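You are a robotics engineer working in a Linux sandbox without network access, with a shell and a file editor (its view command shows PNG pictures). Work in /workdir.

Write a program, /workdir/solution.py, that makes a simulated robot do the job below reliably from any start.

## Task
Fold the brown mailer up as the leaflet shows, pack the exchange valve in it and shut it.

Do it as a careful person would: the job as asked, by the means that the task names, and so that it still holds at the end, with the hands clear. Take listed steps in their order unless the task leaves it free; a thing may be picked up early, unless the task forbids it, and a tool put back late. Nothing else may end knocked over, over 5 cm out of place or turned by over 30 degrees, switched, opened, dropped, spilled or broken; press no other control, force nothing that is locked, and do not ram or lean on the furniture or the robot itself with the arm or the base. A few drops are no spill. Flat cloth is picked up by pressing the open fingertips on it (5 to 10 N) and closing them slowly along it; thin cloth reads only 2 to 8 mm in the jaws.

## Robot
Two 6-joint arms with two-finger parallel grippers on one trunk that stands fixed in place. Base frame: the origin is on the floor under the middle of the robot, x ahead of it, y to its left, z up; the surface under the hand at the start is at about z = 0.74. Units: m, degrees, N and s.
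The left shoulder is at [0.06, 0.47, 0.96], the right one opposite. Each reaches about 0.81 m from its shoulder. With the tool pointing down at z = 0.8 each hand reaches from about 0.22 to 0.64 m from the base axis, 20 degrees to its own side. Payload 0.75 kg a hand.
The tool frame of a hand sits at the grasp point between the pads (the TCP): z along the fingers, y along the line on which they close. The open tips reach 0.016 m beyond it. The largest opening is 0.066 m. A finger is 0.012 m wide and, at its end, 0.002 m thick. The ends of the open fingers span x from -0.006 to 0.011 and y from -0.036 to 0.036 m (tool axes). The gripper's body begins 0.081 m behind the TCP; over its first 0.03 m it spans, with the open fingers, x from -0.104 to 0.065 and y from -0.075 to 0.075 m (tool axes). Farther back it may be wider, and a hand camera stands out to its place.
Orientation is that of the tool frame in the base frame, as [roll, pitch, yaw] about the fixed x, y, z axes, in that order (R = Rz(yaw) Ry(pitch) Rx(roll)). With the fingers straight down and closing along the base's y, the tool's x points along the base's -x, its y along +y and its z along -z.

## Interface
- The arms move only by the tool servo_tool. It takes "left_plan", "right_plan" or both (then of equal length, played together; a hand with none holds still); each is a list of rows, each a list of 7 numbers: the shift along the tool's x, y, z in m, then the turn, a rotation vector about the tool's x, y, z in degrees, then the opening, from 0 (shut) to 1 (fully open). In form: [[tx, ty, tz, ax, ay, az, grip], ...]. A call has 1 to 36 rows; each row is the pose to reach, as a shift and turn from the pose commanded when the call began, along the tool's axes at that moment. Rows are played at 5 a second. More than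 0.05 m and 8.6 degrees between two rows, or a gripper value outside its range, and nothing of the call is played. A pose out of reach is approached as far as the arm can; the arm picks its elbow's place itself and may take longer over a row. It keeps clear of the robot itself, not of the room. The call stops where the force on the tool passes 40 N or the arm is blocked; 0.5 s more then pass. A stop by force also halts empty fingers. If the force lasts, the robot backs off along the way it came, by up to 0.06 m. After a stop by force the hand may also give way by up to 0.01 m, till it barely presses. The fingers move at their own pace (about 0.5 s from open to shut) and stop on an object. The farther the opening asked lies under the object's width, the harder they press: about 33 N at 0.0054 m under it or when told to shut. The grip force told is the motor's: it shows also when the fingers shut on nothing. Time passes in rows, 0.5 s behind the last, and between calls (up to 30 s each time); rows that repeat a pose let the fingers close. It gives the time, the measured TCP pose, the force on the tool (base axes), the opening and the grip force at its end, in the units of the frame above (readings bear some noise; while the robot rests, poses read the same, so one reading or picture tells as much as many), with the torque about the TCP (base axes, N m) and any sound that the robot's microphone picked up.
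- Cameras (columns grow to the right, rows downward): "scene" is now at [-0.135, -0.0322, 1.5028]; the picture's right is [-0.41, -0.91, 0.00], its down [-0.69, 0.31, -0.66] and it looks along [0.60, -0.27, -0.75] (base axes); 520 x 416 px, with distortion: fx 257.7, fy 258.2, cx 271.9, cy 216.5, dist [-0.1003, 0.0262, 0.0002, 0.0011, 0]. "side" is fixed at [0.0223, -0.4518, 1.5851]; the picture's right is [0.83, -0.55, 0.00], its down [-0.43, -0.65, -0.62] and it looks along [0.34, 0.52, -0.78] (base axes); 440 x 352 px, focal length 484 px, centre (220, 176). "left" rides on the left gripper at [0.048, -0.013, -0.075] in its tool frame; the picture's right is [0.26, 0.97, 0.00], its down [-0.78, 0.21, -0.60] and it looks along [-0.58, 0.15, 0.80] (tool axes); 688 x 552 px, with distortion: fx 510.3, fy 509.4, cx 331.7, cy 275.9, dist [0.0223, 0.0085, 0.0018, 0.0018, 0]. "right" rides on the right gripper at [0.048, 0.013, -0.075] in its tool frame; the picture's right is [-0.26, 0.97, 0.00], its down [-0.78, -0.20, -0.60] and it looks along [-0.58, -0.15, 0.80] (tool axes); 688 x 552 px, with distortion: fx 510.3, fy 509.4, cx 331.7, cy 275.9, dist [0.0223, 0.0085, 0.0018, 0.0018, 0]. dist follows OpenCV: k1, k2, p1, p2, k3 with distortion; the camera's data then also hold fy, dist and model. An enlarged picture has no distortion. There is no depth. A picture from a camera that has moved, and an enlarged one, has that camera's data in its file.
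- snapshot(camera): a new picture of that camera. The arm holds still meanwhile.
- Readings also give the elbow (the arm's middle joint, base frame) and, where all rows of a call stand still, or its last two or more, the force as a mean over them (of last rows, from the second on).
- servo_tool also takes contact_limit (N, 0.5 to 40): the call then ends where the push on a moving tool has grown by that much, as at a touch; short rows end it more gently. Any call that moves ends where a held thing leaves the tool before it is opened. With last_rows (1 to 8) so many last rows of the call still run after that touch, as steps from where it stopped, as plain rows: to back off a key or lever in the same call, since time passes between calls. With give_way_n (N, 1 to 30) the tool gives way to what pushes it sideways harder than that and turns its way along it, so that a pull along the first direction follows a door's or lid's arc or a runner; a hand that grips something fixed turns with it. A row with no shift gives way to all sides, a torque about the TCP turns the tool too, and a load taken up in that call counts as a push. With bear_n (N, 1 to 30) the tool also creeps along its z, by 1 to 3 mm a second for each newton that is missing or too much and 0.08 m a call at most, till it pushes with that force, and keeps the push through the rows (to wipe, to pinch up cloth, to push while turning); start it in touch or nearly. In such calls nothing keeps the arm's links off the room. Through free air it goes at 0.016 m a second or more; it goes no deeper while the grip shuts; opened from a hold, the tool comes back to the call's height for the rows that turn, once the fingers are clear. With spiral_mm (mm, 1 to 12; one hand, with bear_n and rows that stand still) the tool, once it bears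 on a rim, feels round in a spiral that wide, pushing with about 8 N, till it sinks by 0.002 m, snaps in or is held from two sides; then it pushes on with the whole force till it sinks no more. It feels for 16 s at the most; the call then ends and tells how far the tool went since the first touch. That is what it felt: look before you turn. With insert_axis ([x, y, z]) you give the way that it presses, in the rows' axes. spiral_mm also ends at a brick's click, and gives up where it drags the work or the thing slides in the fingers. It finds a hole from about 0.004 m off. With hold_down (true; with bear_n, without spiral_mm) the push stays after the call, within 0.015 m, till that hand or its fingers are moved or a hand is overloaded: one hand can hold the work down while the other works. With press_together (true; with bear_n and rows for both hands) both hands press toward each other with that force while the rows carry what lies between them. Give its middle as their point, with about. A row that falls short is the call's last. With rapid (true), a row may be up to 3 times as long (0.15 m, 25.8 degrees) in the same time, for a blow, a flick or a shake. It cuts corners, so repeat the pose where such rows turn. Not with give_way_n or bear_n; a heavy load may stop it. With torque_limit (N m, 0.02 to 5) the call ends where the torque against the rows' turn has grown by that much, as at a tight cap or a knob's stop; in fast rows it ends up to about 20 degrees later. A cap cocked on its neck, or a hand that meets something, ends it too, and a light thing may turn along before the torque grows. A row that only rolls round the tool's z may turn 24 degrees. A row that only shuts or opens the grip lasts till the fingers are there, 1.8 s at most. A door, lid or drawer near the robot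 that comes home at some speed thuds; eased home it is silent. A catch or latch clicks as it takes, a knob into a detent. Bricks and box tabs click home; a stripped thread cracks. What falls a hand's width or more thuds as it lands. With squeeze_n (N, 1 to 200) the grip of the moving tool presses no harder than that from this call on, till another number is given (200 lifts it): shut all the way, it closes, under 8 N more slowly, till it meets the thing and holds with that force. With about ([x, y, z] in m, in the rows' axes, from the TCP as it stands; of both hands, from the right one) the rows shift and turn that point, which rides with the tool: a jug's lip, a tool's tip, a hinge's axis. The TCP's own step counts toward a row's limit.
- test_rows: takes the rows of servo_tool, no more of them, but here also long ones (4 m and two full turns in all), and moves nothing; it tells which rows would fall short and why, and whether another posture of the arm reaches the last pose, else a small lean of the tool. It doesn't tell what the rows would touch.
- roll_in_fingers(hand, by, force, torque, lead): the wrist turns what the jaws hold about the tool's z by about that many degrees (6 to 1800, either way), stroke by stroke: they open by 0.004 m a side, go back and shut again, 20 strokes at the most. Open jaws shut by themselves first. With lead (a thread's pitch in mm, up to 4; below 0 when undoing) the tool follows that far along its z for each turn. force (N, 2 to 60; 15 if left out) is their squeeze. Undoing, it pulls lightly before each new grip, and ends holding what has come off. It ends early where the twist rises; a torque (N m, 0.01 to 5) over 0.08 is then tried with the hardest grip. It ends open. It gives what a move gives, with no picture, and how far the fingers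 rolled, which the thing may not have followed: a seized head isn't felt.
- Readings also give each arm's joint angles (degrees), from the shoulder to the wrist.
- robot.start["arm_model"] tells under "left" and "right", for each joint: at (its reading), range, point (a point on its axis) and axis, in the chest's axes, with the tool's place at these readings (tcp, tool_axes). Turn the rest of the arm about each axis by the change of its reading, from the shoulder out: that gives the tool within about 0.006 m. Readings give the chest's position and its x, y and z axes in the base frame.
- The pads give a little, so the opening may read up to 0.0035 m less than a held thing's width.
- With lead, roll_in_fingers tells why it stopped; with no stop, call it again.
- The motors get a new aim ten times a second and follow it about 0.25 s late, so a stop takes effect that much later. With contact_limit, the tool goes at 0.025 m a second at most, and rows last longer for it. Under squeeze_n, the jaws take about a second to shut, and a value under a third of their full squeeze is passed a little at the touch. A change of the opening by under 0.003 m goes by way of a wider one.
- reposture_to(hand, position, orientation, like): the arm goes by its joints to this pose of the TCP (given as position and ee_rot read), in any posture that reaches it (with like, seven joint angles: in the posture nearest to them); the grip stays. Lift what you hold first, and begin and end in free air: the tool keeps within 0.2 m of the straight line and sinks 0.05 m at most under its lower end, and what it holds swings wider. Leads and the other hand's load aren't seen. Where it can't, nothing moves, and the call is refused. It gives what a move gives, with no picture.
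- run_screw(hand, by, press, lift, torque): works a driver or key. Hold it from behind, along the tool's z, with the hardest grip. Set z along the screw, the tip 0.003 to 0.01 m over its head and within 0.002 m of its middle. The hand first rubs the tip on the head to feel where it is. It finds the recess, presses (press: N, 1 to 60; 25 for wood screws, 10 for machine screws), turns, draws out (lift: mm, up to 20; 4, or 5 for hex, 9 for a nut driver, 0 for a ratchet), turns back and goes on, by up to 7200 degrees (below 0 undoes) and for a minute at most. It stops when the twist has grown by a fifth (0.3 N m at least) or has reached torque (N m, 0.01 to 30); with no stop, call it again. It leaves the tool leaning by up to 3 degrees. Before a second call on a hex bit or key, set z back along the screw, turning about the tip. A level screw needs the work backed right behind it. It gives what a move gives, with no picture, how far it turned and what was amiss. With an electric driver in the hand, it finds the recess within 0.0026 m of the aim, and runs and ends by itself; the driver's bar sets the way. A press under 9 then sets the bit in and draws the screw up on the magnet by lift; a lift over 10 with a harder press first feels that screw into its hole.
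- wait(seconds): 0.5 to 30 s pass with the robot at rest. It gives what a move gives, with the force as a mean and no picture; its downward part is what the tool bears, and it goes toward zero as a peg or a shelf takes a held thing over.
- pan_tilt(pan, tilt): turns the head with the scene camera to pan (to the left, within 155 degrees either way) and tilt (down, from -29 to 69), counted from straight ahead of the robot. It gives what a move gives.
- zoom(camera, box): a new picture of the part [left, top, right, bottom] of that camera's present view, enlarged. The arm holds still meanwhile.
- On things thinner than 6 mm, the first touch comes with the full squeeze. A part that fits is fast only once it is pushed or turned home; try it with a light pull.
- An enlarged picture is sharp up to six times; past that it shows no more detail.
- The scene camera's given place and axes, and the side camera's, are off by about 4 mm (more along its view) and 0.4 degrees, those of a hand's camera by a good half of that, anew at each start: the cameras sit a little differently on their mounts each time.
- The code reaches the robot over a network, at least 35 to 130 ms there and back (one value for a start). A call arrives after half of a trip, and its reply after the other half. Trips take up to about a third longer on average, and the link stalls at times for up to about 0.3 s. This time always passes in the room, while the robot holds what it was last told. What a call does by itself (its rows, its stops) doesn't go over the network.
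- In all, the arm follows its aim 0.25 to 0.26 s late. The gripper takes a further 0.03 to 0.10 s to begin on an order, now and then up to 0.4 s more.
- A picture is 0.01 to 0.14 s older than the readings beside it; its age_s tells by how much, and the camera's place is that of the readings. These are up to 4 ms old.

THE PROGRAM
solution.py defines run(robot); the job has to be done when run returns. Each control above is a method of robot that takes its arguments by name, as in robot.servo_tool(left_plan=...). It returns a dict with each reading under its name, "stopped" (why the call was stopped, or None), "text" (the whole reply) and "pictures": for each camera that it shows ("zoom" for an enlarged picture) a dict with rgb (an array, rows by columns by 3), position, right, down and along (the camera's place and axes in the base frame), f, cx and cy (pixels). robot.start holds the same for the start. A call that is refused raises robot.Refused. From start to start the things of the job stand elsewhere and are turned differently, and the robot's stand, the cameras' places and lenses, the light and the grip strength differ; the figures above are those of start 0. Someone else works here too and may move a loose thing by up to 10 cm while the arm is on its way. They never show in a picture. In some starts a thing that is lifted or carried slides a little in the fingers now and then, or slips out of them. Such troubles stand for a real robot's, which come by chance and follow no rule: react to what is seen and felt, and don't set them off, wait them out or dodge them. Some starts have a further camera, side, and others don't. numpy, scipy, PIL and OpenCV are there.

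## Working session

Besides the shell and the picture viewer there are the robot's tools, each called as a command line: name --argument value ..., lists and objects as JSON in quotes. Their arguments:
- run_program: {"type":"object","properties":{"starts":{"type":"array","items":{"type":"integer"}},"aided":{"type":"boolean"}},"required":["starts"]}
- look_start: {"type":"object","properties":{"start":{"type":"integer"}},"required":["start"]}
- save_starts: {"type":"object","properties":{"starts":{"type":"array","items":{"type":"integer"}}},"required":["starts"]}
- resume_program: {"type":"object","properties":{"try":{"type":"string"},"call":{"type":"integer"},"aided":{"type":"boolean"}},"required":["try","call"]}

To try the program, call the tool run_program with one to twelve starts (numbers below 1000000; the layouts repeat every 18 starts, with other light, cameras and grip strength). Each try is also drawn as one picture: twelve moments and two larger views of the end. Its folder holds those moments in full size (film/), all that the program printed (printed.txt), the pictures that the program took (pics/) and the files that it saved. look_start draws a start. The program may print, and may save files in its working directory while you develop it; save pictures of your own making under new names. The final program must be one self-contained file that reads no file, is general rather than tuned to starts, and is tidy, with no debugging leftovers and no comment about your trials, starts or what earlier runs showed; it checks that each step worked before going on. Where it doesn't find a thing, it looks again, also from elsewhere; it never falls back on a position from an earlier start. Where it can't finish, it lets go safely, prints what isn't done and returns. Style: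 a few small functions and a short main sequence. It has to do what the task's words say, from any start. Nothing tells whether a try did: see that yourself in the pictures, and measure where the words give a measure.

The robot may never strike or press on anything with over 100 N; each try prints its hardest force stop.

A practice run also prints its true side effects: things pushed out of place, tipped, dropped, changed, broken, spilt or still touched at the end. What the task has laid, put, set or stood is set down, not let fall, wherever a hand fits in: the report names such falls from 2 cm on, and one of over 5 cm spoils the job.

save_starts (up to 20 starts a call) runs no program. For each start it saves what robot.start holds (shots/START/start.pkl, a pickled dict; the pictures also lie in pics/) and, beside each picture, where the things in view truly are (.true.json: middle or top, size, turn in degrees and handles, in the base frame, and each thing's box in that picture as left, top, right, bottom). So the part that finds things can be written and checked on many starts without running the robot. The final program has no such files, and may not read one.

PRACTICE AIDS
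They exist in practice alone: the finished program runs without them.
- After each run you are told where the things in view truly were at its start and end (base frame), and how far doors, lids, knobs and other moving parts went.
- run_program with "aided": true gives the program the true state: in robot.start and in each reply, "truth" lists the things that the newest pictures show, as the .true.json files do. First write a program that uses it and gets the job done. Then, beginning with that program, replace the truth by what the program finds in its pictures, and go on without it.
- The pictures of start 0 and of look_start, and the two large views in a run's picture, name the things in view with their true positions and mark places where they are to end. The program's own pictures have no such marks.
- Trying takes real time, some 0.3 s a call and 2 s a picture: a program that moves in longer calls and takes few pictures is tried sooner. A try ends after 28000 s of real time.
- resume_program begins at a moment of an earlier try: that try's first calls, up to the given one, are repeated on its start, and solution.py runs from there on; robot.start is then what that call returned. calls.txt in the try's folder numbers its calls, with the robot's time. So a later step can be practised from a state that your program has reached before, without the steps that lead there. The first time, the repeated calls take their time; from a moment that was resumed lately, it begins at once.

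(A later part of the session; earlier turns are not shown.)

```bash
cd /workdir && ls && ls p p_old2 w runs | head -200 && wc -l p/*.py && cat mk
```

```text
__pycache__
mk
p
p_old1
p_old2
pics
runs
shots
solution.py
start0
w
p:
a_base.py
b_sight.py
b_survey.py
c_steps.py
d_main.py
dev.py
e1.py
e2.py
e3.py
e4.py
e5.py
e6.py
e7.py
e8.py

p_old2:
a_base.py
b_sight.py
b_survey.py
c_steps.py
d_main.py
dev.py
e1.py
e2.py
e3.py
e4.py
e5.py
e6.py
e7.py

runs:
002_start5
003_start5
004_start16
005_start4
006_start4
006_start9
007_start11
007_start4
008_start4
009_start4
010_start4
011_start4
012_start4
013_start4
014_start4
015_start4
016_start4
017_start4
018_start4
019_start4
020_start4
021_start4
022_start4
023_start4
024_start4
025_start4
026_start4
027_start4
028_start4
029_start4
030_start4
031_start4
032_start4
033_start4
034_start4
035_start4
036_start4
037_start4
038_start4
039_start4
040_start4
041_start4
042_start4
043_start4
044_start4
045_start4
046_start4
047_start4
048_start4
049_start4
050_start4
051_start4
052_start4
053_start4
054_start4
055_start4
056_start4
057_start4
058_start4
059_start4
060_start4
061_start0
061_start12
061_start16
061_start2
061_start4
061_start6
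061_start7
061_start9
062_start4
063_start0
063_start1
063_start11
063_start12
063_start14
063_start2
063_start3
063_start6
063_start7
063_start9
064_start12
065_start14
066_start14

w:
a.png
b.png
blank.pkl
c4.py
cal1.py
cal2.py
calsel.py
clear.py
data.py
dry.py
e1.py
e2.py
e3.py
e4.py
e5.py
e6.py
e7.py
e8.py
e9.py
fit.py
fr.py
fr2.py
leaf.png
lib.py
lib2.py
lib3.py
m1.py
m2.py
poses.pkl
poses62.pkl
pr.sh
scenes0.png
scenes1.png
scenes2.png
set4.pkl
set4.py
st.py
t.py
t1.py
t2.py
t3.py
t4.py
t7.py
top.py
v1.py
v10.py
v11.py
v2.py
v3.py
v4.py
v5.py
v6.py
v7.py
v8.py
v9.py
vis.py
z.py
  309 p/a_base.py
  241 p/b_sight.py
  100 p/b_survey.py
  429 p/c_steps.py
   75 p/d_main.py
   83 p/dev.py
   30 p/e1.py
   31 p/e2.py
    7 p/e3.py
   13 p/e4.py
    3 p/e5.py
   21 p/e6.py
   22 p/e7.py
   39 p/e8.py
 1403 total
#!/bin/bash
# mk file.py [rundir call]...
cd /workdir; cat p/a_base.py p/b_*.py p/dev.py p/c_steps.py p/d_main.py "$1" > solution.py; shift
if [ -n "$1" ]; then python - "$@" >> solution.py <<'P'
import pickle,base64,glob,sys
out=[]
for d,n in zip(sys.argv[1::2],sys.argv[2::2]):
    o=open(glob.glob('runs/'+d)[0]+'/states.pkl','rb'); S={}; R={}
    try:
        while 1:
            k,s,r=pickle.load(o); S[k]=s
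            if r and 'left_position' in r: R[k]=r
    except EOFError: pass
    n=int(n); r=R[max(k for k in R if k<=n)]
    out.append((d+':'+str(n),list(r['left_position'])+list(r['right_position'])+[r['time_s']/1000],base64.b64encode(S[n])))
print('RESUME=',out)
P
fi
python -m py_compile solution.py
```

```bash
cd /workdir && cat p/a_base.py
```

```text
"""Folds the roll-end mailer as its leaflet shows, packs the exchange valve and shuts the lid.

Lengths are in mm and angles in degrees. Most poses are given in the box frame: its origin is on the
table under the middle of the box's bottom, X points to the right, Y to the lid and Z up.
"""
import re

import cv2
import numpy as np
from scipy.spatial.transform import Rotation

TABLE = 740.0
LEFT, RIGHT = -1, 1
SIDES = (LEFT, RIGHT)
NAME = {LEFT: 'left', RIGHT: 'right'}


class Trouble(Exception):
    """A step did not go as it should."""


# ---------------------------------------------------------------- poses

def vec(*values):
    return np.array(values, float)


def unit(v):
    return np.asarray(v, float) / np.linalg.norm(v)


def turn(rotvec):
    return cv2.Rodrigues(np.radians(np.asarray(rotvec, float)))[0]


def rotvec(R):
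    return Rotation.from_matrix(R).as_rotvec(degrees=True)


def rx(a):
    return turn([a, 0, 0])


def ry(a):
    return turn([0, a, 0])


def rz(a):
    return turn([0, 0, a])


def pose(p=(0, 0, 0), R=np.eye(3)):
    T = np.eye(4)
    T[:3, :3], T[:3, 3] = R, p
    return T


def place(x, y, yaw):
    return pose((x, y, TABLE), rz(yaw))


def heading(T):
    return np.degrees(np.arctan2(T[1, 0], T[0, 0]))


def carry(T, points):
    return np.asarray(points, float) @ T[:3, :3].T + T[:3, 3]


def tool(side, out=0, back=0, spin=0):
    """Fingers down, closing along Y, camera outward; then spun, leaned outward and leaned back."""
    return rx(-back) @ ry(side * out) @ rz(side * spin) @ np.diag([side, -side, -1.0])


# ---------------------------------------------------------------- the mailer

CARD = 3.0
WALL = [(-95, 59), (95, 59), (95, 117), (-95, 117)]
NOTCH = [(10.6, 117), (9, 111), (5, 107.5), (0, 106.3), (-5, 107.5), (-9, 111), (-10.6, 117)]
EAR = [(95, 62.4), (146, 62.4), (149.8, 66), (149.8, 99.2), (124, 113.3), (95, 115.3)]
INNER = [(163, 57), (219, 53.5), (219, 42.5), (222.3, 40.5), (222.3, 22), (219, 20)]
WING = [(87.2, 119.3), (94, 120), (100, 122.7), (106, 127), (112, 133), (124, 148.5), (136, 168),
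        (136, 207.5), (87.2, 224.5)]
FLAP = [(82.5, 231.3), (82.5, 260), (81, 269), (76, 277), (69, 281.7), (60, 283)]


def panels():
    """name -> (parent, direction away from the crease, the crease's place on it, outline when flat)"""
    def rect(x0, x1, y0, y1):
        return np.array([(x0, y0), (x1, y0), (x1, y1), (x0, y1)], float)

    table = {
        'bottom': (None, (0, 0), 0, rect(-98.3, 98.3, -59, 59)),
        'front': ('bottom', (0, -1), 59, np.array(WALL[:3] + NOTCH + WALL[3:]) * (1, -1)),
        'back': ('bottom', (0, 1), 59, rect(-95, 95, 59, 117.2)),
        'lid': ('back', (0, 1), 117.2, rect(-87.2, 87.2, 117.2, 231.3)),
        'flap': ('lid', (0, 1), 231.3, np.vstack([FLAP, np.array(FLAP[::-1]) * (-1, 1)]))}
    for s in SIDES:
        for name, parent, at, outline in (
                ('front ear', 'front', 95, np.array(EAR) * (1, -1)),
                ('back ear', 'back', 95, np.array(EAR)),
                ('outer', 'bottom', 98.3, rect(98.3, 156.4, -60.5, 60.5)),
                ('top', ('outer', s), 156.4, rect(156.4, 163, -57, 57)),
                ('inner', ('top', s), 163, np.vstack([INNER, np.array(INNER[::-1]) * (1, -1)])),
                ('wing', 'lid', 87.2, np.array(WING))):
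            table[name, s] = (parent, (s, 0), at, outline * (s, 1))
    return table


PANELS = panels()


def folded(name, angles):
    """Takes a panel from the flat blank to where it is with the creases at these angles."""
    parent, away, at, _ = PANELS[name]
    if parent is None:
        return np.eye(4)
    R = turn(vec(away[1], -away[0], 0) * angles.get(name, 0))
    crease = vec(away[0] * at, away[1] * at, CARD / 2)
    return folded(parent, angles) @ pose(crease - R @ crease, R)


# ---------------------------------------------------------------- the arms

UPPER, ELBOW_SET, FOREARM, HAND, TIP, JAWS = 300.0, 60.0, 300.0, 215.6, 16.0, 66.0
FLANGE = ry(90)
SAG = vec(0, .17, .15, .8, .5, .5)          # degrees a joint hangs, per N m of weight
SOFT = vec(.53, .23, .215, 1, .7, 1.2)      # degrees a joint gives, per N m of load
STICK = vec(.25, .15, .42, .12, .12, .25)   # degrees a joint trails by its friction
STICK_LOAD = vec(0, .085, 0, 0, 0, 0)       # and per N m of weight
LOWEST, HIGHEST = vec(-175, -104, 2, -175, -105, -175), vec(175, 70, 178, 175, 126, 175)


def shoulder(side):
    return vec(60, -470 * side, 960)


def chain(side, q):
    """The pose of the fingertips, and a point and the axis of each joint."""
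    top = shoulder(side)
    R0 = rz(side * q[0])
    R1 = R0 @ ry(q[1])
    R2 = R1 @ ry(q[2] - 90)
    R3 = R2 @ rx(side * q[3])
    R4 = R3 @ ry(q[4])
    R = R4 @ rx(side * q[5]) @ FLANGE
    elbow = top + R1 @ (ELBOW_SET, 0, UPPER)
    wrist = elbow + FOREARM * R2[:, 0]
    axes = [side * R0[:, 2], R0[:, 1], R1[:, 1], side * R2[:, 0], R3[:, 1], side * R4[:, 0]]
    return pose(wrist + HAND * R[:, 2], R), np.array([top, top, elbow, wrist, wrist, wrist]), np.array(axes)


def joints_for(side, T):
    """The two sets of joint angles that put the fingertips at T: with the wrist bent as usual, and flipped."""
    d = T[:3, 3] - HAND * T[:3, 2] - shoulder(side)
    reach, upper = np.linalg.norm(d), np.hypot(ELBOW_SET, UPPER)
    if reach > upper + FOREARM:
        raise Trouble(f'a place is out of the {NAME[side]} arm\'s reach')
    bend = np.degrees(np.arctan2(ELBOW_SET, UPPER))
    q0 = np.degrees(np.arctan2(d[1], d[0]))
    q1 = 90 - bend - np.degrees(np.arctan2(d[2], np.hypot(d[0], d[1]))
                                + np.arccos((upper ** 2 + reach ** 2 - FOREARM ** 2) / (2 * upper * reach)))
    q2 = 180 + bend - np.degrees(np.arccos((upper ** 2 + FOREARM ** 2 - reach ** 2) / (2 * upper * FOREARM)))
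    a, b, c = Rotation.from_matrix((rz(q0) @ ry(q1 + q2 - 90)).T @ T[:3, :3] @ FLANGE.T).as_euler('XYX', True)
    return np.array([(side * q0, q1, q2, side * a, b, side * c),
                     (side * q0, q1, q2, side * (a - 180 * np.sign(a)), -b, side * (c - 180 * np.sign(c)))])


def nearest(postures, q):
    return postures[np.abs(postures - q).sum(1).argmin()]


class Arm:
    """One arm: how its readings differ from the truth, and what it was last told."""

    def __init__(self, side, reading):
        self.side, self.name = side, NAME[side]
        self.offset, self.base, self.holds = np.zeros(6), np.eye(4), 0
        self.rest(reading)

    def rest(self, reading):
        """At the start and after a stop, the arm is told to be where it is."""
        self.play, self.force = np.zeros(6), np.zeros(3)
        self.q = self.read(reading)
        self.told = chain(self.side, self.q)[0]
        self.grip = min(JAWS, 1000 * reading[self.name + '_width'])

    def read(self, reading):
        rough = np.delete(reading[self.name + '_joint angles'], 2)
        R = Rotation.from_euler('xyz', reading[self.name + '_ee_rot'], degrees=True).as_matrix()
        T = pose(1000 * vec(*reading[self.name + '_position']) + TIP * R[:, 2], R)
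        fine = nearest(joints_for(self.side, T), rough)
        return (fine + rough) / 2 if np.abs(fine - rough).max() < 1 else rough

    def true_pose(self, q):
        return self.base @ chain(self.side, q + self.offset)[0]

    def solve(self, T):
        return joints_for(self.side, np.linalg.inv(self.base) @ T) - self.offset

    def order(self):
        """The pose to ask for, so that the soft joints come to rest at self.q, pushing with self.force."""
        T, points, axes = chain(self.side, self.q)
        masses = ((1, .8, points[1:3].mean(0)), (2, .7, points[2:4].mean(0)),
                  (5, .85, points[3] + 75 * T[:3, 2] - 10 * T[:3, 0]))
        weight = sum(np.cross(axes, at - points)[:, 2] * -9.81e-3 * kg * (np.arange(6) <= last)
                     for last, kg, at in masses)
        load = np.cross(axes, T[:3, 3] - points) @ self.force / 1000
        lead = SOFT * load - SAG * weight + self.play * (STICK + STICK_LOAD * np.abs(weight))
        if np.any(self.q + lead < LOWEST) or np.any(self.q + lead > HIGHEST):
            raise Trouble(f'a joint of the {self.name} arm would reach its end')
        self.told = chain(self.side, self.q + lead)[0]
        return self.told


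def tcp(T):
    return (T[:3, 3] - TIP * T[:3, 2]) / 1000


class Cell:
    """The robot with both arms, and what is known of the mailer."""

    def __init__(self, robot):
        self.robot, self.reading = robot, robot.start
        self.arms = {s: Arm(s, robot.start) for s in SIDES}
        self.box, self.angles, self.valve = place(360, 0, -90), dict.fromkeys(PANELS, 0.0), None
        self.head, self.overview = np.eye(4), None

    def call(self, control, **arguments):
        reply = getattr(self.robot, control)(**arguments)
        if 'left_position' in reply:
            self.reading = reply
        return reply

    def tips(self, side):
        """Where the fingertips are, in the box frame."""
        arm = self.arms[side]
        return np.linalg.inv(self.box) @ arm.true_pose(arm.read(self.reading))

    def aim(self, side):
        """Where the fingertips were sent, in the box frame."""
        arm = self.arms[side]
        return np.linalg.inv(self.box) @ arm.true_pose(arm.q)

    def width(self, side):
        return 1000 * self.reading[NAME[side] + '_width']

    def jump(self, side, T, flip=False):
        """Goes by the joints, through free air, to a pose in the base frame; flip bends the wrist the other way."""
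        arm = self.arms[side]
        q = arm.solve(T)[int(flip)]
        arm.play, arm.q, arm.force = np.sign(q - arm.read(self.reading)), q, np.zeros(3)
        T = arm.order()
        self.call('reposture_to', hand=arm.name, position=tcp(T).tolist(), like=np.insert(q, 2, 0).tolist(),
                  orientation=Rotation.from_matrix(T[:3, :3]).as_euler('xyz', True).tolist())

    def steps(self, side, way, speed):
        """Cuts a list of waypoints into rows of (pose, opening, force), all in the box frame."""
        arm, rows = self.arms[side], []
        T, grip, force = self.aim(side), arm.grip, self.box[:3, :3].T @ arm.force
        for point in way:
            goal = point['T'] if 'T' in point else pose(point.get('p', T[:3, 3]), point.get('R', T[:3, :3]))
            shift = goal[:3, 3] + point.get('by', 0) - T[:3, 3]
            spin = rotvec(T[:3, :3].T @ goal[:3, :3])
            opening, push = point.get('grip', grip) - grip, np.subtract(point.get('force', force), force)
            count = max(point.get('rows', 1), int(np.ceil(max(
                np.linalg.norm(shift) * 5 / point.get('speed', speed) + np.linalg.norm(push) / 10,
                np.linalg.norm(spin) / 6.5 + np.linalg.norm(push) / 20))))
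            rows += [(pose(T[:3, 3] + shift * k, T[:3, :3] @ turn(spin * k)), grip + opening * k, force + push * k)
                     for k in np.arange(1, count + 1) / count]
            T, grip, force = rows[-1]
        return rows

    def plan(self, side, rows):
        """Turns rows into those that servo_tool takes."""
        arm = self.arms[side]
        start, plan = arm.told, []
        for T, arm.grip, force in rows:
            q = nearest(arm.solve(self.box @ T), arm.q)
            arm.play = np.clip(arm.play + (q - arm.q) / .08, -1, 1)
            arm.q, arm.force = q, self.box[:3, :3] @ force
            arm.holds *= arm.grip < 1
            goal = arm.order()
            plan.append([*(start[:3, :3].T @ (tcp(goal) - tcp(start))),
                         *rotvec(start[:3, :3].T @ goal[:3, :3]), np.clip(arm.grip / JAWS, 0, 1)])
        return np.round(plan, 6).tolist()

    def move(self, ways, speed=150, **options):
        """Moves the hands along their waypoints: dicts of T or p and R, by, grip, force, rows and speed."""
        rows = {s: self.steps(s, way, speed) for s, way in ways.items()}
        while count := max(map(len, rows.values())):
            rows = {s: own + own[-1:] * (count - len(own)) for s, own in rows.items()}
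            plans = {NAME[s] + '_plan': self.plan(s, own[:36]) for s, own in rows.items()}
            stopped = self.call('servo_tool', **plans, **options)['stopped']
            if any(self.width(s) < arm.holds for s, arm in self.arms.items()):
                raise Trouble('a hand has lost its hold')
            if not stopped:
                rows = {s: own[36:] for s, own in rows.items()}
                continue
            if 'left the tool' not in stopped:
                raise Trouble(f'a move was stopped ({stopped})')
            # Card that slides between the fingers counts as a thing let go, and both arms go slack where they are.
            row = int(re.search(r'in row (\d+)|$', stopped).group(1) or 36)
            left = {s: rows[s][min(row, count) - 1:] if s in rows else self.steps(s, [{}], speed) for s in SIDES}
            for s, arm in self.arms.items():
                arm.rest(self.reading)
                arm.grip = left[s][0][1]
            rows = {s: self.steps(s, [{}] + [dict(T=T, grip=grip, force=force) for T, grip, force in own], 200)
                    for s, own in left.items()}
```

```bash
cd /workdir && cat p/c_steps.py
```

```text
# ---------------------------------------------------------------- moves

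FREE = dict(force=(0, 0, 0), rows=2)
FLAT_PLACE, VALVE_ASIDE = place(306, 0, -90), place(576, -290, -90)


def corner(R, grip=0, toward=(0, 0, -1)):
    """From the middle of the fingertips to the lowest inner corner of the finger that lies that way."""
    y = R[:, 1] * np.sign(R[:, 1] @ toward + 1e-9)
    return y * grip / 2 + R[:, 0] * (2.5 + 6 * np.clip(-10 * R[2, 0], -1, 1))


def rest_place(side):
    return vec(side * 290, -15, 200)


def enter(c, side, R, flip=False):
    """Takes up an orientation out at the side, where the hand has room to swing."""
    c.jump(side, c.box @ pose(rest_place(side), R), flip)


def grab(c, side, way, least=1, most=4.5):
    """Goes along the waypoints, shuts the jaws and checks that they hold something of the right width."""
    c.move({side: way + [dict(grip=0, rows=5), dict(rows=2)]})
    if not least < c.width(side) < most:
        raise Trouble(f'the {NAME[side]} hand has missed its grip')
    c.arms[side].holds = least


def withdraw(c):
    """Lets go and takes both hands out of the way, back along their fingers."""
    for s, arm in c.arms.items():
        arm.rest(c.reading)
        arm.holds, T = 0, c.aim(s)
        if np.linalg.norm(T[:3, 3] - rest_place(s)) > 60:
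            c.move({s: [dict(grip=min(JAWS, arm.grip + 15 * (arm.grip > 1)), rows=3), dict(T=T @ pose((0, 0, -75))),
                        dict(by=vec(s * 40, 0, 50)), dict(p=rest_place(s))]}, speed=100, squeeze_n=200)
        enter(c, s, tool(s, 25))


def press(c, spots, force):
    """Puts shut fingertips on the card and presses; spots gives (x, y, orientation) for each hand."""
    ways = {}
    for s, (x, y, R) in spots.items():
        enter(c, s, R)
        p = vec(x, y, CARD + 2 * abs(R[2, 1])) - corner(R)
        ways[s] = [dict(p=p + (s * 40, 0, 120), grip=0), dict(p=p + (0, 0, 10)), dict(p=p, speed=30),
                   dict(force=(0, 0, -force), rows=3)]
    c.move(ways)


def let_go(c, *sides):
    c.move({s: [FREE, dict(by=vec(0, 0, 10), speed=50), dict(by=vec(s * 40, 0, 110)), dict(p=rest_place(s), speed=190)]
            for s in sides})


def slide(c, goal, forces):
    """Both hands move on as they are, and take the blank along."""
    step = np.linalg.inv(c.box) @ goal
    ways = {}
    for s in SIDES:
        T = step @ c.aim(s)
        rub = -.4 * forces[s][2] * unit(T[:3, 3] - c.aim(s)[:3, 3])
        ways[s] = [dict(force=forces[s] + rub, rows=3), dict(T=T, rows=20), dict(force=forces[s], rows=2)]
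    c.move(ways, speed=190)
    c.box = goal


def drag(c, goal):
    """Slides the blank over the table, with the fingertips on two spots that are in easy reach all the way."""
    spots = np.array([(s * x, y, 0) for s in SIDES for x, y in ((0, 0), (64, 0), (128, 0), (195, 0), (122, 85), (108, 185))])
    x, y, _ = np.stack([carry(T, spots) for T in (c.box, goal)]).T
    left, right = ((np.hypot(x - 360, y + 140 * s) + 20 * (290 - x).clip(0)).max(1) for s in SIDES)
    cost = left[:, None] + right + 20 * (255 - (y[:, None] - y).min(2)).clip(0)
    R = rz((heading(goal) - heading(c.box)) / 2)
    press(c, {s: (*spots[k, :2], R @ tool(s, 29, 10)) for s, k in zip(SIDES, np.unravel_index(cost.argmin(), cost.shape))}, 6)
    slide(c, goal, {s: (0, 0, -6) for s in SIDES})
    let_go(c, *SIDES)


def pry(c, side, panel, spot, upto, push=13):
    """Lifts a flat panel by friction: a fingertip pushes on its cut edge and swings up round the crease.

    The other hand is pressing the blank down and takes up most of the push.
    """
    inward, spot, R = vec(-side, 0, 0), vec(*spot, 0), scoop(side, 15, 4)
    off = corner(R, 40, -inward)
    start = spot - 5 * inward - off
    enter(c, side, R, flip=True)
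    c.move({side: [dict(p=start + (0, 0, 110), R=R, grip=40), dict(p=start + (0, 0, 8)),
                   dict(p=start, speed=20), dict(force=(0, 0, -5), rows=2)]})
    table = vec(0, 0, c.tips(side)[2, 3] + off[2])
    hold = c.box[:3, :3].T @ c.arms[-side].force
    c.move({side: [dict(p=start + table, force=4 * inward - (0, 0, 5), rows=2), dict(p=spot + table - off, rows=3),
                   dict(force=push * inward - (0, 0, 5), rows=4)],
            -side: [dict(rows=5), dict(force=hold - .6 * push * inward, rows=4)]})
    tell(c,'push %.1f'%table[2],SIDES)
    _, away, at, outline = PANELS[panel]
    peak = 2 * np.ptp(outline @ away[::-1]) / (spot[:2] @ away - at)
    way = [dict(force=push * inward, rows=2)]
    for a in range(3, upto + 1, 3):
        T = folded(panel, {**c.angles, panel: a})
        lift = peak * np.interp(a, (0, 15, 25, 45), (.3, 1, 1, .55))
        way.append(dict(p=carry(T, spot) + table - off, force=T[:3, :3] @ (push * inward + (0, 0, lift))))
    c.move({side: way + [dict(rows=8)]}); tell(c,'pried',SIDES)
    c.move({-side: [dict(force=hold, rows=2)],
            side: [FREE, dict(by=vec(side * 30, 0, 25), speed=80), dict(by=vec(side * 30, 0, 80)), dict(p=rest_place(side))]})
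    let_go(c, -side)


def scoop(side, lean, back=0):
    """Closing along X with the camera to the back, leaned so that the outer finger is a ramp."""
    return ry(side * lean) @ tool(side, 0, back, 90)


def wing_grasp(back, wing, depth=111):
    T = folded(('wing', LEFT), {'back': back, ('wing', LEFT): wing})
    return T @ pose((-depth, 182, CARD / 2), rx(-90) @ tool(LEFT, 78))


def raise_wing(c):
    press(c, {RIGHT: (-5, 185, tool(RIGHT, 35, -15, 0))}, 15)
    pry(c, LEFT, ('wing', LEFT), (-136, 188), 39)


def fold_back(c):
    press(c, {RIGHT: (-30, -10, tool(RIGHT, 25, -3, 15))}, 15)
    T = wing_grasp(0, 36)
    R = T[:3, :3]
    under = vec(-112, 182, 1) - corner(R, 30)
    enter(c, LEFT, R, flip=True)
    grab(c, LEFT, [dict(p=under + (-45, 0, 70), grip=30), dict(p=under + (-40, 0, 8)), dict(p=under + (-35, 0, 0), speed=30),
                   dict(p=under, speed=50), dict(T=T, grip=0, rows=5)])
    tell(c,'pinch',SIDES)

    def at(a, lift, down):
        return dict(T=wing_grasp(a, np.interp(a, (10, 45, 90, 145), (36, 3, 0, -18))), force=rx(a) @ (0, -down, lift))

    c.move({LEFT: [at(a, np.interp(a, (0, 15, 25, 45), (.5, 3, 3, 1.6)), -1) for a in range(3, 82, 3)]}); tell(c,'80',SIDES)
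    slide(c, place(420, 0, -90), {LEFT: (0, -1.5, 0), RIGHT: (0, 0, -6)}); tell(c,'slid',SIDES)
    c.move({LEFT: [at(81, 1.5, 4)]})
    let_go(c, RIGHT)
    c.move({LEFT: [at(a, 1.5, np.interp(a, (95, 152), (5, 2))) for a in range(84, 153, 4)]}); tell(c,'over',[LEFT])
    c.call('wait', seconds=16)
    c.move({LEFT: [at(a, 0, 3) for a in range(148, 87, -6)] + [at(85, 0, 0)]})
    c.move({LEFT: [dict(grip=40, rows=3), dict(by=vec(-70, 0, 0)), dict(p=rest_place(LEFT))]}); tell(c,'off',[LEFT])


def tipped(angle):
    """The blank tipped up about its back crease."""
    R = rx(-angle)
    return pose((0, 59, 0) - R @ (0, 59, 0), R)


def raise_front(c):
    hold = wing_grasp(c.angles['back'], 5)
    enter(c, LEFT, hold[:3, :3], flip=True)
    grab(c, LEFT, [dict(p=hold[:3, 3] - (70, 0, 0), grip=45), dict(T=hold, speed=80)])
    c.move({LEFT: [dict(T=tipped(a) @ hold) for a in range(3, 31, 3)]}); tell(c,'tipped',[LEFT])

    def at(tip, a, down=0):
        T = tipped(tip) @ folded('front', {'front': a}) @ pose((40, -84, CARD / 2), rx(90) @ tool(RIGHT))
        return dict(T=T, force=(0, 0, -down))

    T = at(15, 21)['T']
    enter(c, RIGHT, T[:3, :3])
    grab(c, RIGHT, [dict(p=T[:3, 3] + (190, 25, 80), grip=JAWS), dict(p=T[:3, 3] + (140, 12, 8)), dict(T=T)])
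    tell(c,'both',SIDES)
    c.move({RIGHT: [at(15 - k, 21 + 3 * k, 3) for k in range(1, 16)],
             LEFT: [dict(T=wing_grasp(c.angles['back'] - 30 + 2.8 * k, 5)) for k in range(1, 16)]})
    c.move({LEFT: [dict(T=wing_grasp(86, 5)), dict(grip=45, rows=3), dict(by=vec(-70, 0, 0)), dict(p=rest_place(LEFT))]})
    c.move({RIGHT: [at(0, a, 3) for a in range(69, 109, 3)]})
    c.call('wait', seconds=2)
    c.move({RIGHT: [at(0, a, 1) for a in range(100, 59, -5)] + [dict(grip=25, force=(0, 0, 0), rows=3), dict(by=vec(0, -22, 40)),
                    dict(by=vec(60, 0, 80)), dict(p=rest_place(RIGHT))]})


def fold_front(c):
    press(c, {RIGHT: (108, 14, tool(RIGHT, 40, 0))}, 12)
    R = tool(LEFT, 10, -20)
    enter(c, LEFT, R)

    def at(a, push=0):
        T = folded('front', {'front': a})
        return dict(p=carry(T, (35, -104, 0)) - corner(R, 25, (0, -1, 0)), force=T[:3, 2] * push)

    first = at(30)['p']
    c.move({LEFT: [dict(p=(-120, -130, 150), grip=25), dict(p=first + (0, 0, 60)), dict(p=first, speed=80)]
            + [at(a, 3.5 * (a > 45)) for a in range(35, 144, 6)]}); tell(c,'over',SIDES)
    c.call('wait', seconds=16)
    c.move({LEFT: [at(a) for a in range(130, 69, -15)]
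            + [dict(by=vec(0, -10, 45)), dict(p=(-150, -110, 150)), dict(p=rest_place(LEFT))]})
    let_go(c, RIGHT)


def fold_ears(c, s):
    press(c, {-s: (-s * 128, -5, tool(-s, 29))}, 15)
    for wall, y, R, upto in (('back', 92, tool(s, 58), 140), ('front', -90, tool(s, 20, 0, 45), 150)):
        ear = (wall + ' ear', s)

        def at(a, push=0):
            T = folded(ear, {**c.angles, ear: a})
            swing = np.interp(a, (30, 140), (0, -35 * s * (wall == 'back')))
            return dict(p=carry(T, (s * 134, y, -6)), R=rz(swing) @ R, force=T[:3, 2] * push)

        if c.angles[ear] > 68:
            continue
        enter(c, s, R, flip=wall == 'back')
        first = at(-15)['p']
        c.move({s: [dict(p=first + (s * 60, 0, 70 if wall == 'back' else 110), grip=0), dict(p=first + (s * 25, 0, 15)),
                    dict(p=first)] + [at(a, 1.5) for a in range(0, upto + 1, 10)]}, speed=100)
        tell(c,wall,[s]); c.call('wait', seconds=6)
        c.move({s: [at(a) for a in range(upto - 15, 59, -15)] + [dict(by=vec(s * 50, 0, 60)), dict(p=rest_place(s))]})
    let_go(c, -s)


def square_walls(c, s):
    R = tool(s, 35)
    enter(c, s, R)
    c.move({s: [dict(p=(s * 175, 115, 135), grip=0), dict(p=(s * 118, 115, 125)), dict(p=(s * 118, 53, 125), speed=60), dict(rows=3),
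                dict(p=(s * 118, 80, 125), speed=30), dict(p=(s * 175, 80, 135)), dict(p=(s * 140, -100, 90)), dict(p=(s * 80, -100, 42)),
                dict(p=(s * 80, -61, 42), speed=60), dict(rows=3), dict(p=(s * 80, -75, 42), speed=30), dict(p=(s * 140, -85, 90)), dict(p=rest_place(s))]})


def hold_bottom(c, s):
    press(c, {s: (s * 20, -9, tool(s, 29, -7, 180))}, 22)


def lift_side(c, s):
    hold_bottom(c, -s)
    square_walls(c, s); tell(c,'squared',[-s])
    pry(c, s, ('inner', s), (s * 219, -5), 54)


def on_side(s, outer, bend, r, y):
    """A point on the outside of an inner wall, r from its crease, and the way into the card there."""
    T = folded(('inner', s), {('outer', s): outer, ('top', s): bend / 2, ('inner', s): bend / 2})
    return carry(T, (s * (163 + r), y, 0)), T[:3, 2]


def fold_over(c, s):
    """Pushes a side wall up and its inner wall over; ends with one finger on that, the other behind the wall."""
    R, first, bent = scoop(s, 48), c.angles['outer', s] - 8, c.angles['top', s] + c.angles['inner', s]

    def at(outer, bend, r, push=0, gap=3):
        p, into = on_side(s, outer, bend, r, -18)
        behind = (s * 98.3, 0, 0) - p
        grip = (gap + CARD / 2 + behind @ ry(-s * outer)[:, 2] * -1) / np.sin(np.radians(outer + 48))
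        grip = max(0, grip * np.interp(outer, (25, 42), (0, 1)))
        return dict(p=np.maximum(p, (-np.inf, -np.inf, 2)) - corner(R, grip, (-s, 0, 0)), R=R, grip=grip, force=push * into)

    def reach(outer):
        return np.interp(outer + bent, (10, 60, 115), (46, 38, 18))

    enter(c, s, R, flip=True)
    start = at(first, bent, reach(first))
    way = [{**start, 'by': vec(s * 45, 0, 40)}, {**start, 'by': vec(s * 30, 0, 0)}, {**start, 'speed': 40}]
    way += [at(a, bent + 10, reach(a), 1.5) for a in np.linspace(first + 6, 90, 14)]
    c.move({s: way}); fine(c,s,'outer up')
    c.move({s: [at(90, a, 14, 8, 1) for a in np.linspace(bent + 15, max(100, bent + 15), 10)]}); fine(c,s,'arc')


def roll_in(c, s):
    """The other hand rolls the inner wall down, and keeps it there with one finger braced on the bottom."""
    R = scoop(-s, 45)

    def at(bend, push=0):
        p, into = on_side(s, 90, bend, 46, -18)
        return dict(p=p - 1.4 * into + (0, 0, 2), force=push * into + (0, 0, np.interp(bend, (140, 165), (0, 3))))

    c.move({-s: [FREE], s: [dict(force=(0, 0, -8), rows=2)]})
    let_go(c, -s); fine(c,s,'alone')
    enter(c, -s, R, flip=True)
    c.move({-s: [{**at(75), 'by': vec(-s * 90, 0, 60)}, {**at(75), 'by': vec(0, 0, 10)}, at(85)]})
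    trace(c,{-s: [at(a, np.interp(a, (90, 150, 180), (2, 4, 8))) for a in range(90, 181, 6)] + [dict(rows=2)],
            s: [dict(force=(0, 0, -8), rows=4), dict(force=(-s * 3, 0, -2), rows=6), dict(force=(-s * 8, 0, -2), rows=6)]},6,side=s)
    c.move({-s: [dict(grip=16, by=vec(-s * 5.6, 0, -5.6), rows=3), dict(force=(s * 8, 0, -14), rows=4)]}); fine(c,-s,'peg',s)
    c.move({-s: [dict(grip=20, rows=3), dict(force=(0, 0, -14), rows=3)], s: [dict(rows=3), dict(force=(0, 0, 0), rows=3)]}); fine(c,-s,'wedged',s)


def press_home(c, s):
    """Presses on the wall's top, so that the tabs go into their slots; tells whether they clicked."""
    p = vec(s * 85, -10, 61)
    c.move({s: [dict(by=vec(s * 12, 0, 30), speed=60), dict(p=p + (0, 0, 18), grip=0, rows=3), dict(p=p, speed=40),
                dict(force=(0, 0, -10), rows=2)]}); fine(c,s,'on top')
    for F in (20,30):
        c.move({s: [dict(force=(-s * 3, 0, -F), rows=2), dict(rows=4)]}); fine(c,s,'F%d'%F)
    c.move({-s: [dict(force=(s * 6, 0, -5), rows=3), dict(grip=0, by=vec(s * 5.6, 0, 5.6), rows=3), dict(rows=4)]}); fine(c,-s,'push',s)
    c.move({-s: [FREE, dict(by=vec(-s * 15, 0, 5), speed=50), dict(by=vec(-s * 60, 0, 120)), dict(p=rest_place(-s))],
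            s: [dict(force=(0, 0, -10), rows=3)]})
    let_go(c, s); fine(c,s,'off')


def fold_side(c, s):
    hold_bottom(c, -s)
    fold_over(c, s)
    roll_in(c, s)
    press_home(c, s)


def on_valve(where, lean, back=0, up=0):
    """The right hand's pose with its fingers round the valve's middle, or that much to the back and above."""
    along = pose((where[0, 3], where[1, 3], 0), rz((heading(where) + 90) % 180 - 90))
    return along @ pose((0, back, up + 23), rx(lean)) @ pose((0, 0, -11), tool(RIGHT))


def take_valve(c, lean):
    """Grips the valve, having checked from just above it that it is still there; gives its place."""
    here = find_valve(c)
    for _ in range(3):
        c.jump(RIGHT, c.box @ on_valve(here, lean, -2 * lean, 120))
        c.move({RIGHT: [dict(grip=JAWS), dict(T=on_valve(here, lean, -lean, 55))]})
        seen, quality = search_valve(zoom(c, OVERVIEW))
        note('valve again q%.2f moved %.1f'%(quality,np.linalg.norm(seen[:3,3]-c.valve[:3,3])))
        if quality > .3 and np.linalg.norm(seen[:3, 3] - c.valve[:3, 3]) < 8:
            break
        c.move({RIGHT: [dict(by=vec(0, 0, 110))]})
        enter(c, RIGHT, tool(RIGHT, 25))
        before, here = here, find_valve(c)
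        if np.linalg.norm(before[:3, 3] - here[:3, 3]) < 8:
            c.jump(RIGHT, c.box @ on_valve(here, lean, -2 * lean, 120))
            break
    grab(c, RIGHT, [dict(T=on_valve(here, lean), grip=JAWS, speed=80), dict(rows=2)], 25, 45); tell(c,'grip',[RIGHT])
    return here


def set_valve_aside(c):
    here, there = take_valve(c, 0), np.linalg.inv(c.box) @ VALVE_ASIDE
    c.move({RIGHT: [dict(T=on_valve(here, 0, up=14), force=(0, 0, 3), speed=50), dict(T=on_valve(there, 0, up=14)),
                    dict(T=on_valve(there, 0), force=(0, 0, 0), speed=30), dict(rows=2)]}); tell(c,'set',[RIGHT])
    c.move({RIGHT: [dict(grip=JAWS, rows=4), dict(by=vec(0, 0, 130))]})
    c.jump(RIGHT, place(345, -290, -90) @ pose((0, 0, 200), tool(RIGHT, 25)))


def on_flap(c, s, angle, down=0):
    T = folded('flap', {**c.angles, 'flap': angle}) @ pose((s * 52, 253, CARD / 2), rx(-90) @ tool(s, 58))
    return dict(T=T, force=(0, 0, -down))


def take_flap(c, s):
    T = on_flap(c, s, c.angles['flap'])['T']
    enter(c, s, T[:3, :3], flip=True)
    grab(c, s, [dict(T=T @ pose((0, 0, -70)), grip=50), dict(T=T, speed=80)])
    c.move({s: [on_flap(c, s, c.angles['flap'], 7)]}); tell(c,'flap held',[s])


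def leave_flap(c, s):
    c.move({s: [FREE, dict(grip=25, rows=3), dict(T=c.aim(s) @ pose((0, 0, -70))), dict(p=rest_place(s))]})


def fold_flap(c, s):
    c.move({s: [on_flap(c, s, a, np.interp(a, (0, 100), (8, 5))) for a in range(5, 101, 5)]}); tell(c,'100',[s])
    c.call('wait', seconds=3)
    c.move({s: [on_flap(c, s, a, 5) for a in range(94, 53, -5)]})
    c.angles['flap'] = 54


def fold_wing(c, s):
    wing = ('wing', s)

    def held(a):
        return folded(wing, {**c.angles, wing: a}) @ pose((s * 111, 190, CARD / 2), rx(-90) @ tool(s, 78))

    def squeezed(a, push=0):
        p = carry(folded(wing, {wing: a}), (s * 124, 183, 0))
        grip = p[2] + np.interp(a, (100, 130), (14, -2))
        T = folded('lid', c.angles) @ pose(p - (0, 0, grip / 2), rx(-90) @ tool(s, 78))
        return dict(T=T, grip=grip, force=(-s * push * np.sin(np.radians(a)), 0, 0))

    T = held(c.angles[wing])
    enter(c, s, T[:3, :3], flip=True)
    grab(c, s, [dict(T=T @ pose((0, 0, -70)), grip=50), dict(T=T, speed=80)]); tell(c,'wing held',SIDES)
    if s == LEFT:
        slide(c, place(400, 0, -90), {s: (0, 0, 0), -s: (0, 0, -3)}); tell(c,'slid',SIDES)
    c.move({s: [dict(T=held(a)) for a in range(5, 106, 5)]}); tell(c,'105',SIDES)
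    c.call('wait', seconds=3)
    c.move({s: [dict(T=held(a)) for a in range(99, 53, -5)] + [dict(grip=25, rows=3), dict(T=held(54) @ pose((0, 0, -45)))]})
    c.move({s: [{**squeezed(54), 'by': vec(s * 45, 0, 0)}] + [squeezed(a, 5) for a in range(52, 153, 5)],
            -s: [dict(rows=12), dict(force=(s * 3, 0, -7), rows=5)]}, speed=100); tell(c,'155',SIDES)
    c.call('wait', seconds=7); tell(c,'155',SIDES)
    c.move({s: [squeezed(a) for a in range(140, 109, -15)] + [{**squeezed(90), 'grip': JAWS, 'by': vec(0, -6, 0), 'rows': 3},
                dict(by=vec(s * 70, 0, 0)), dict(p=rest_place(s))], -s: [dict(force=(0, 0, -5), rows=3)]})


def pack(c):
    here = take_valve(c, 13)

    def at(back, up, **more):
        return dict(T=on_valve(np.eye(4), 13, back, up), **more)

    c.move({RIGHT: [dict(T=on_valve(here, 13, up=15), force=(0, 0, 3), speed=50), at(-22, 15, by=vec(280, 0, 0)),
                    dict(by=vec(0, 0, 65))]})
    c.move({RIGHT: [at(-22, 80), at(-22, 35, speed=80), at(6, 12, speed=60), at(6, 3, force=(0, 0, 0), speed=20),
                    dict(rows=2)]}); tell(c,'set',[RIGHT])
    c.move({RIGHT: [dict(grip=46, rows=4), at(-2, 40, speed=60), at(-35, 80), dict(p=rest_place(RIGHT))]})


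def fold_lid_side(c, s):
    """One hand holds the tuck flap, and folds it if it is still flat; the other folds the wing."""
    take_flap(c, -s)
    if c.angles['flap'] < 40:
        fold_flap(c, -s)
    fold_wing(c, s)
    leave_flap(c, -s)


def shut(c):
    def at(lid, flap, push=0):
        back = np.interp(lid, (0, 4, 30, 60), (c.angles['back'], 91, 90, 86))
        T = folded('flap', {'back': back, 'lid': lid, 'flap': flap})
        R = tool(LEFT, 12, np.interp(lid, (0, 55), (-22, -42)))
        return dict(p=carry(T, (30, 258, -1)), R=R, force=T[:3, :3] @ (0, np.interp(lid, (4, 20), (0, 2.5)), push))

    stop = rz(28) @ tool(RIGHT, 52)
    behind = carry(folded('back', c.angles), (55, 90, -6))
    enter(c, RIGHT, stop)
    enter(c, LEFT, at(0, 0)['R'])
    first = at(0, c.angles['flap'] - 5)['p']
    c.move({RIGHT: [dict(p=behind + (130, 40, 40), grip=0), dict(p=behind + (0, 15, 0)), dict(p=behind, speed=30)],
            LEFT: [dict(p=first + (-150, 0, 60), grip=0), dict(p=first + (0, 8, 20)), dict(p=first, speed=60)]}); tell(c,'ready',SIDES)
    way = [at(4, 58, 2), at(7, 72, 3), at(10, 88, 5)] + [at(a, np.interp(a, (10, 30, 60, 70, 82), (88, 98, 106, 106, 97)), 5) for a in range(14, 83, 4)]
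    trace(c, {LEFT: way, RIGHT: [dict(rows=14), dict(force=(0, -3, 0), rows=6)]}, 5, speed=100)
    c.call('wait', seconds=3); tell(c,'in',[LEFT])
    c.move({LEFT: [dict(force=(0, 0, -2), rows=3), dict(by=vec(0, -18, 10), speed=30)], RIGHT: [FREE]}); tell(c,'let',[LEFT])
    c.move({LEFT: [dict(by=vec(0, 0, 45)), dict(p=(0, -35, 120), R=tool(LEFT, 12, -35)), dict(p=(0, -40, 61), speed=50), dict(force=(0, 0, -3), rows=3), dict(rows=5)]}); tell(c,'pressed',[LEFT])
    c.move({LEFT: [FREE, dict(by=vec(0, 0, 60)), dict(p=rest_place(LEFT))],
            RIGHT: [dict(by=vec(0, 15, 0), speed=50), dict(by=vec(130, 25, 40)), dict(p=rest_place(RIGHT))]})
```

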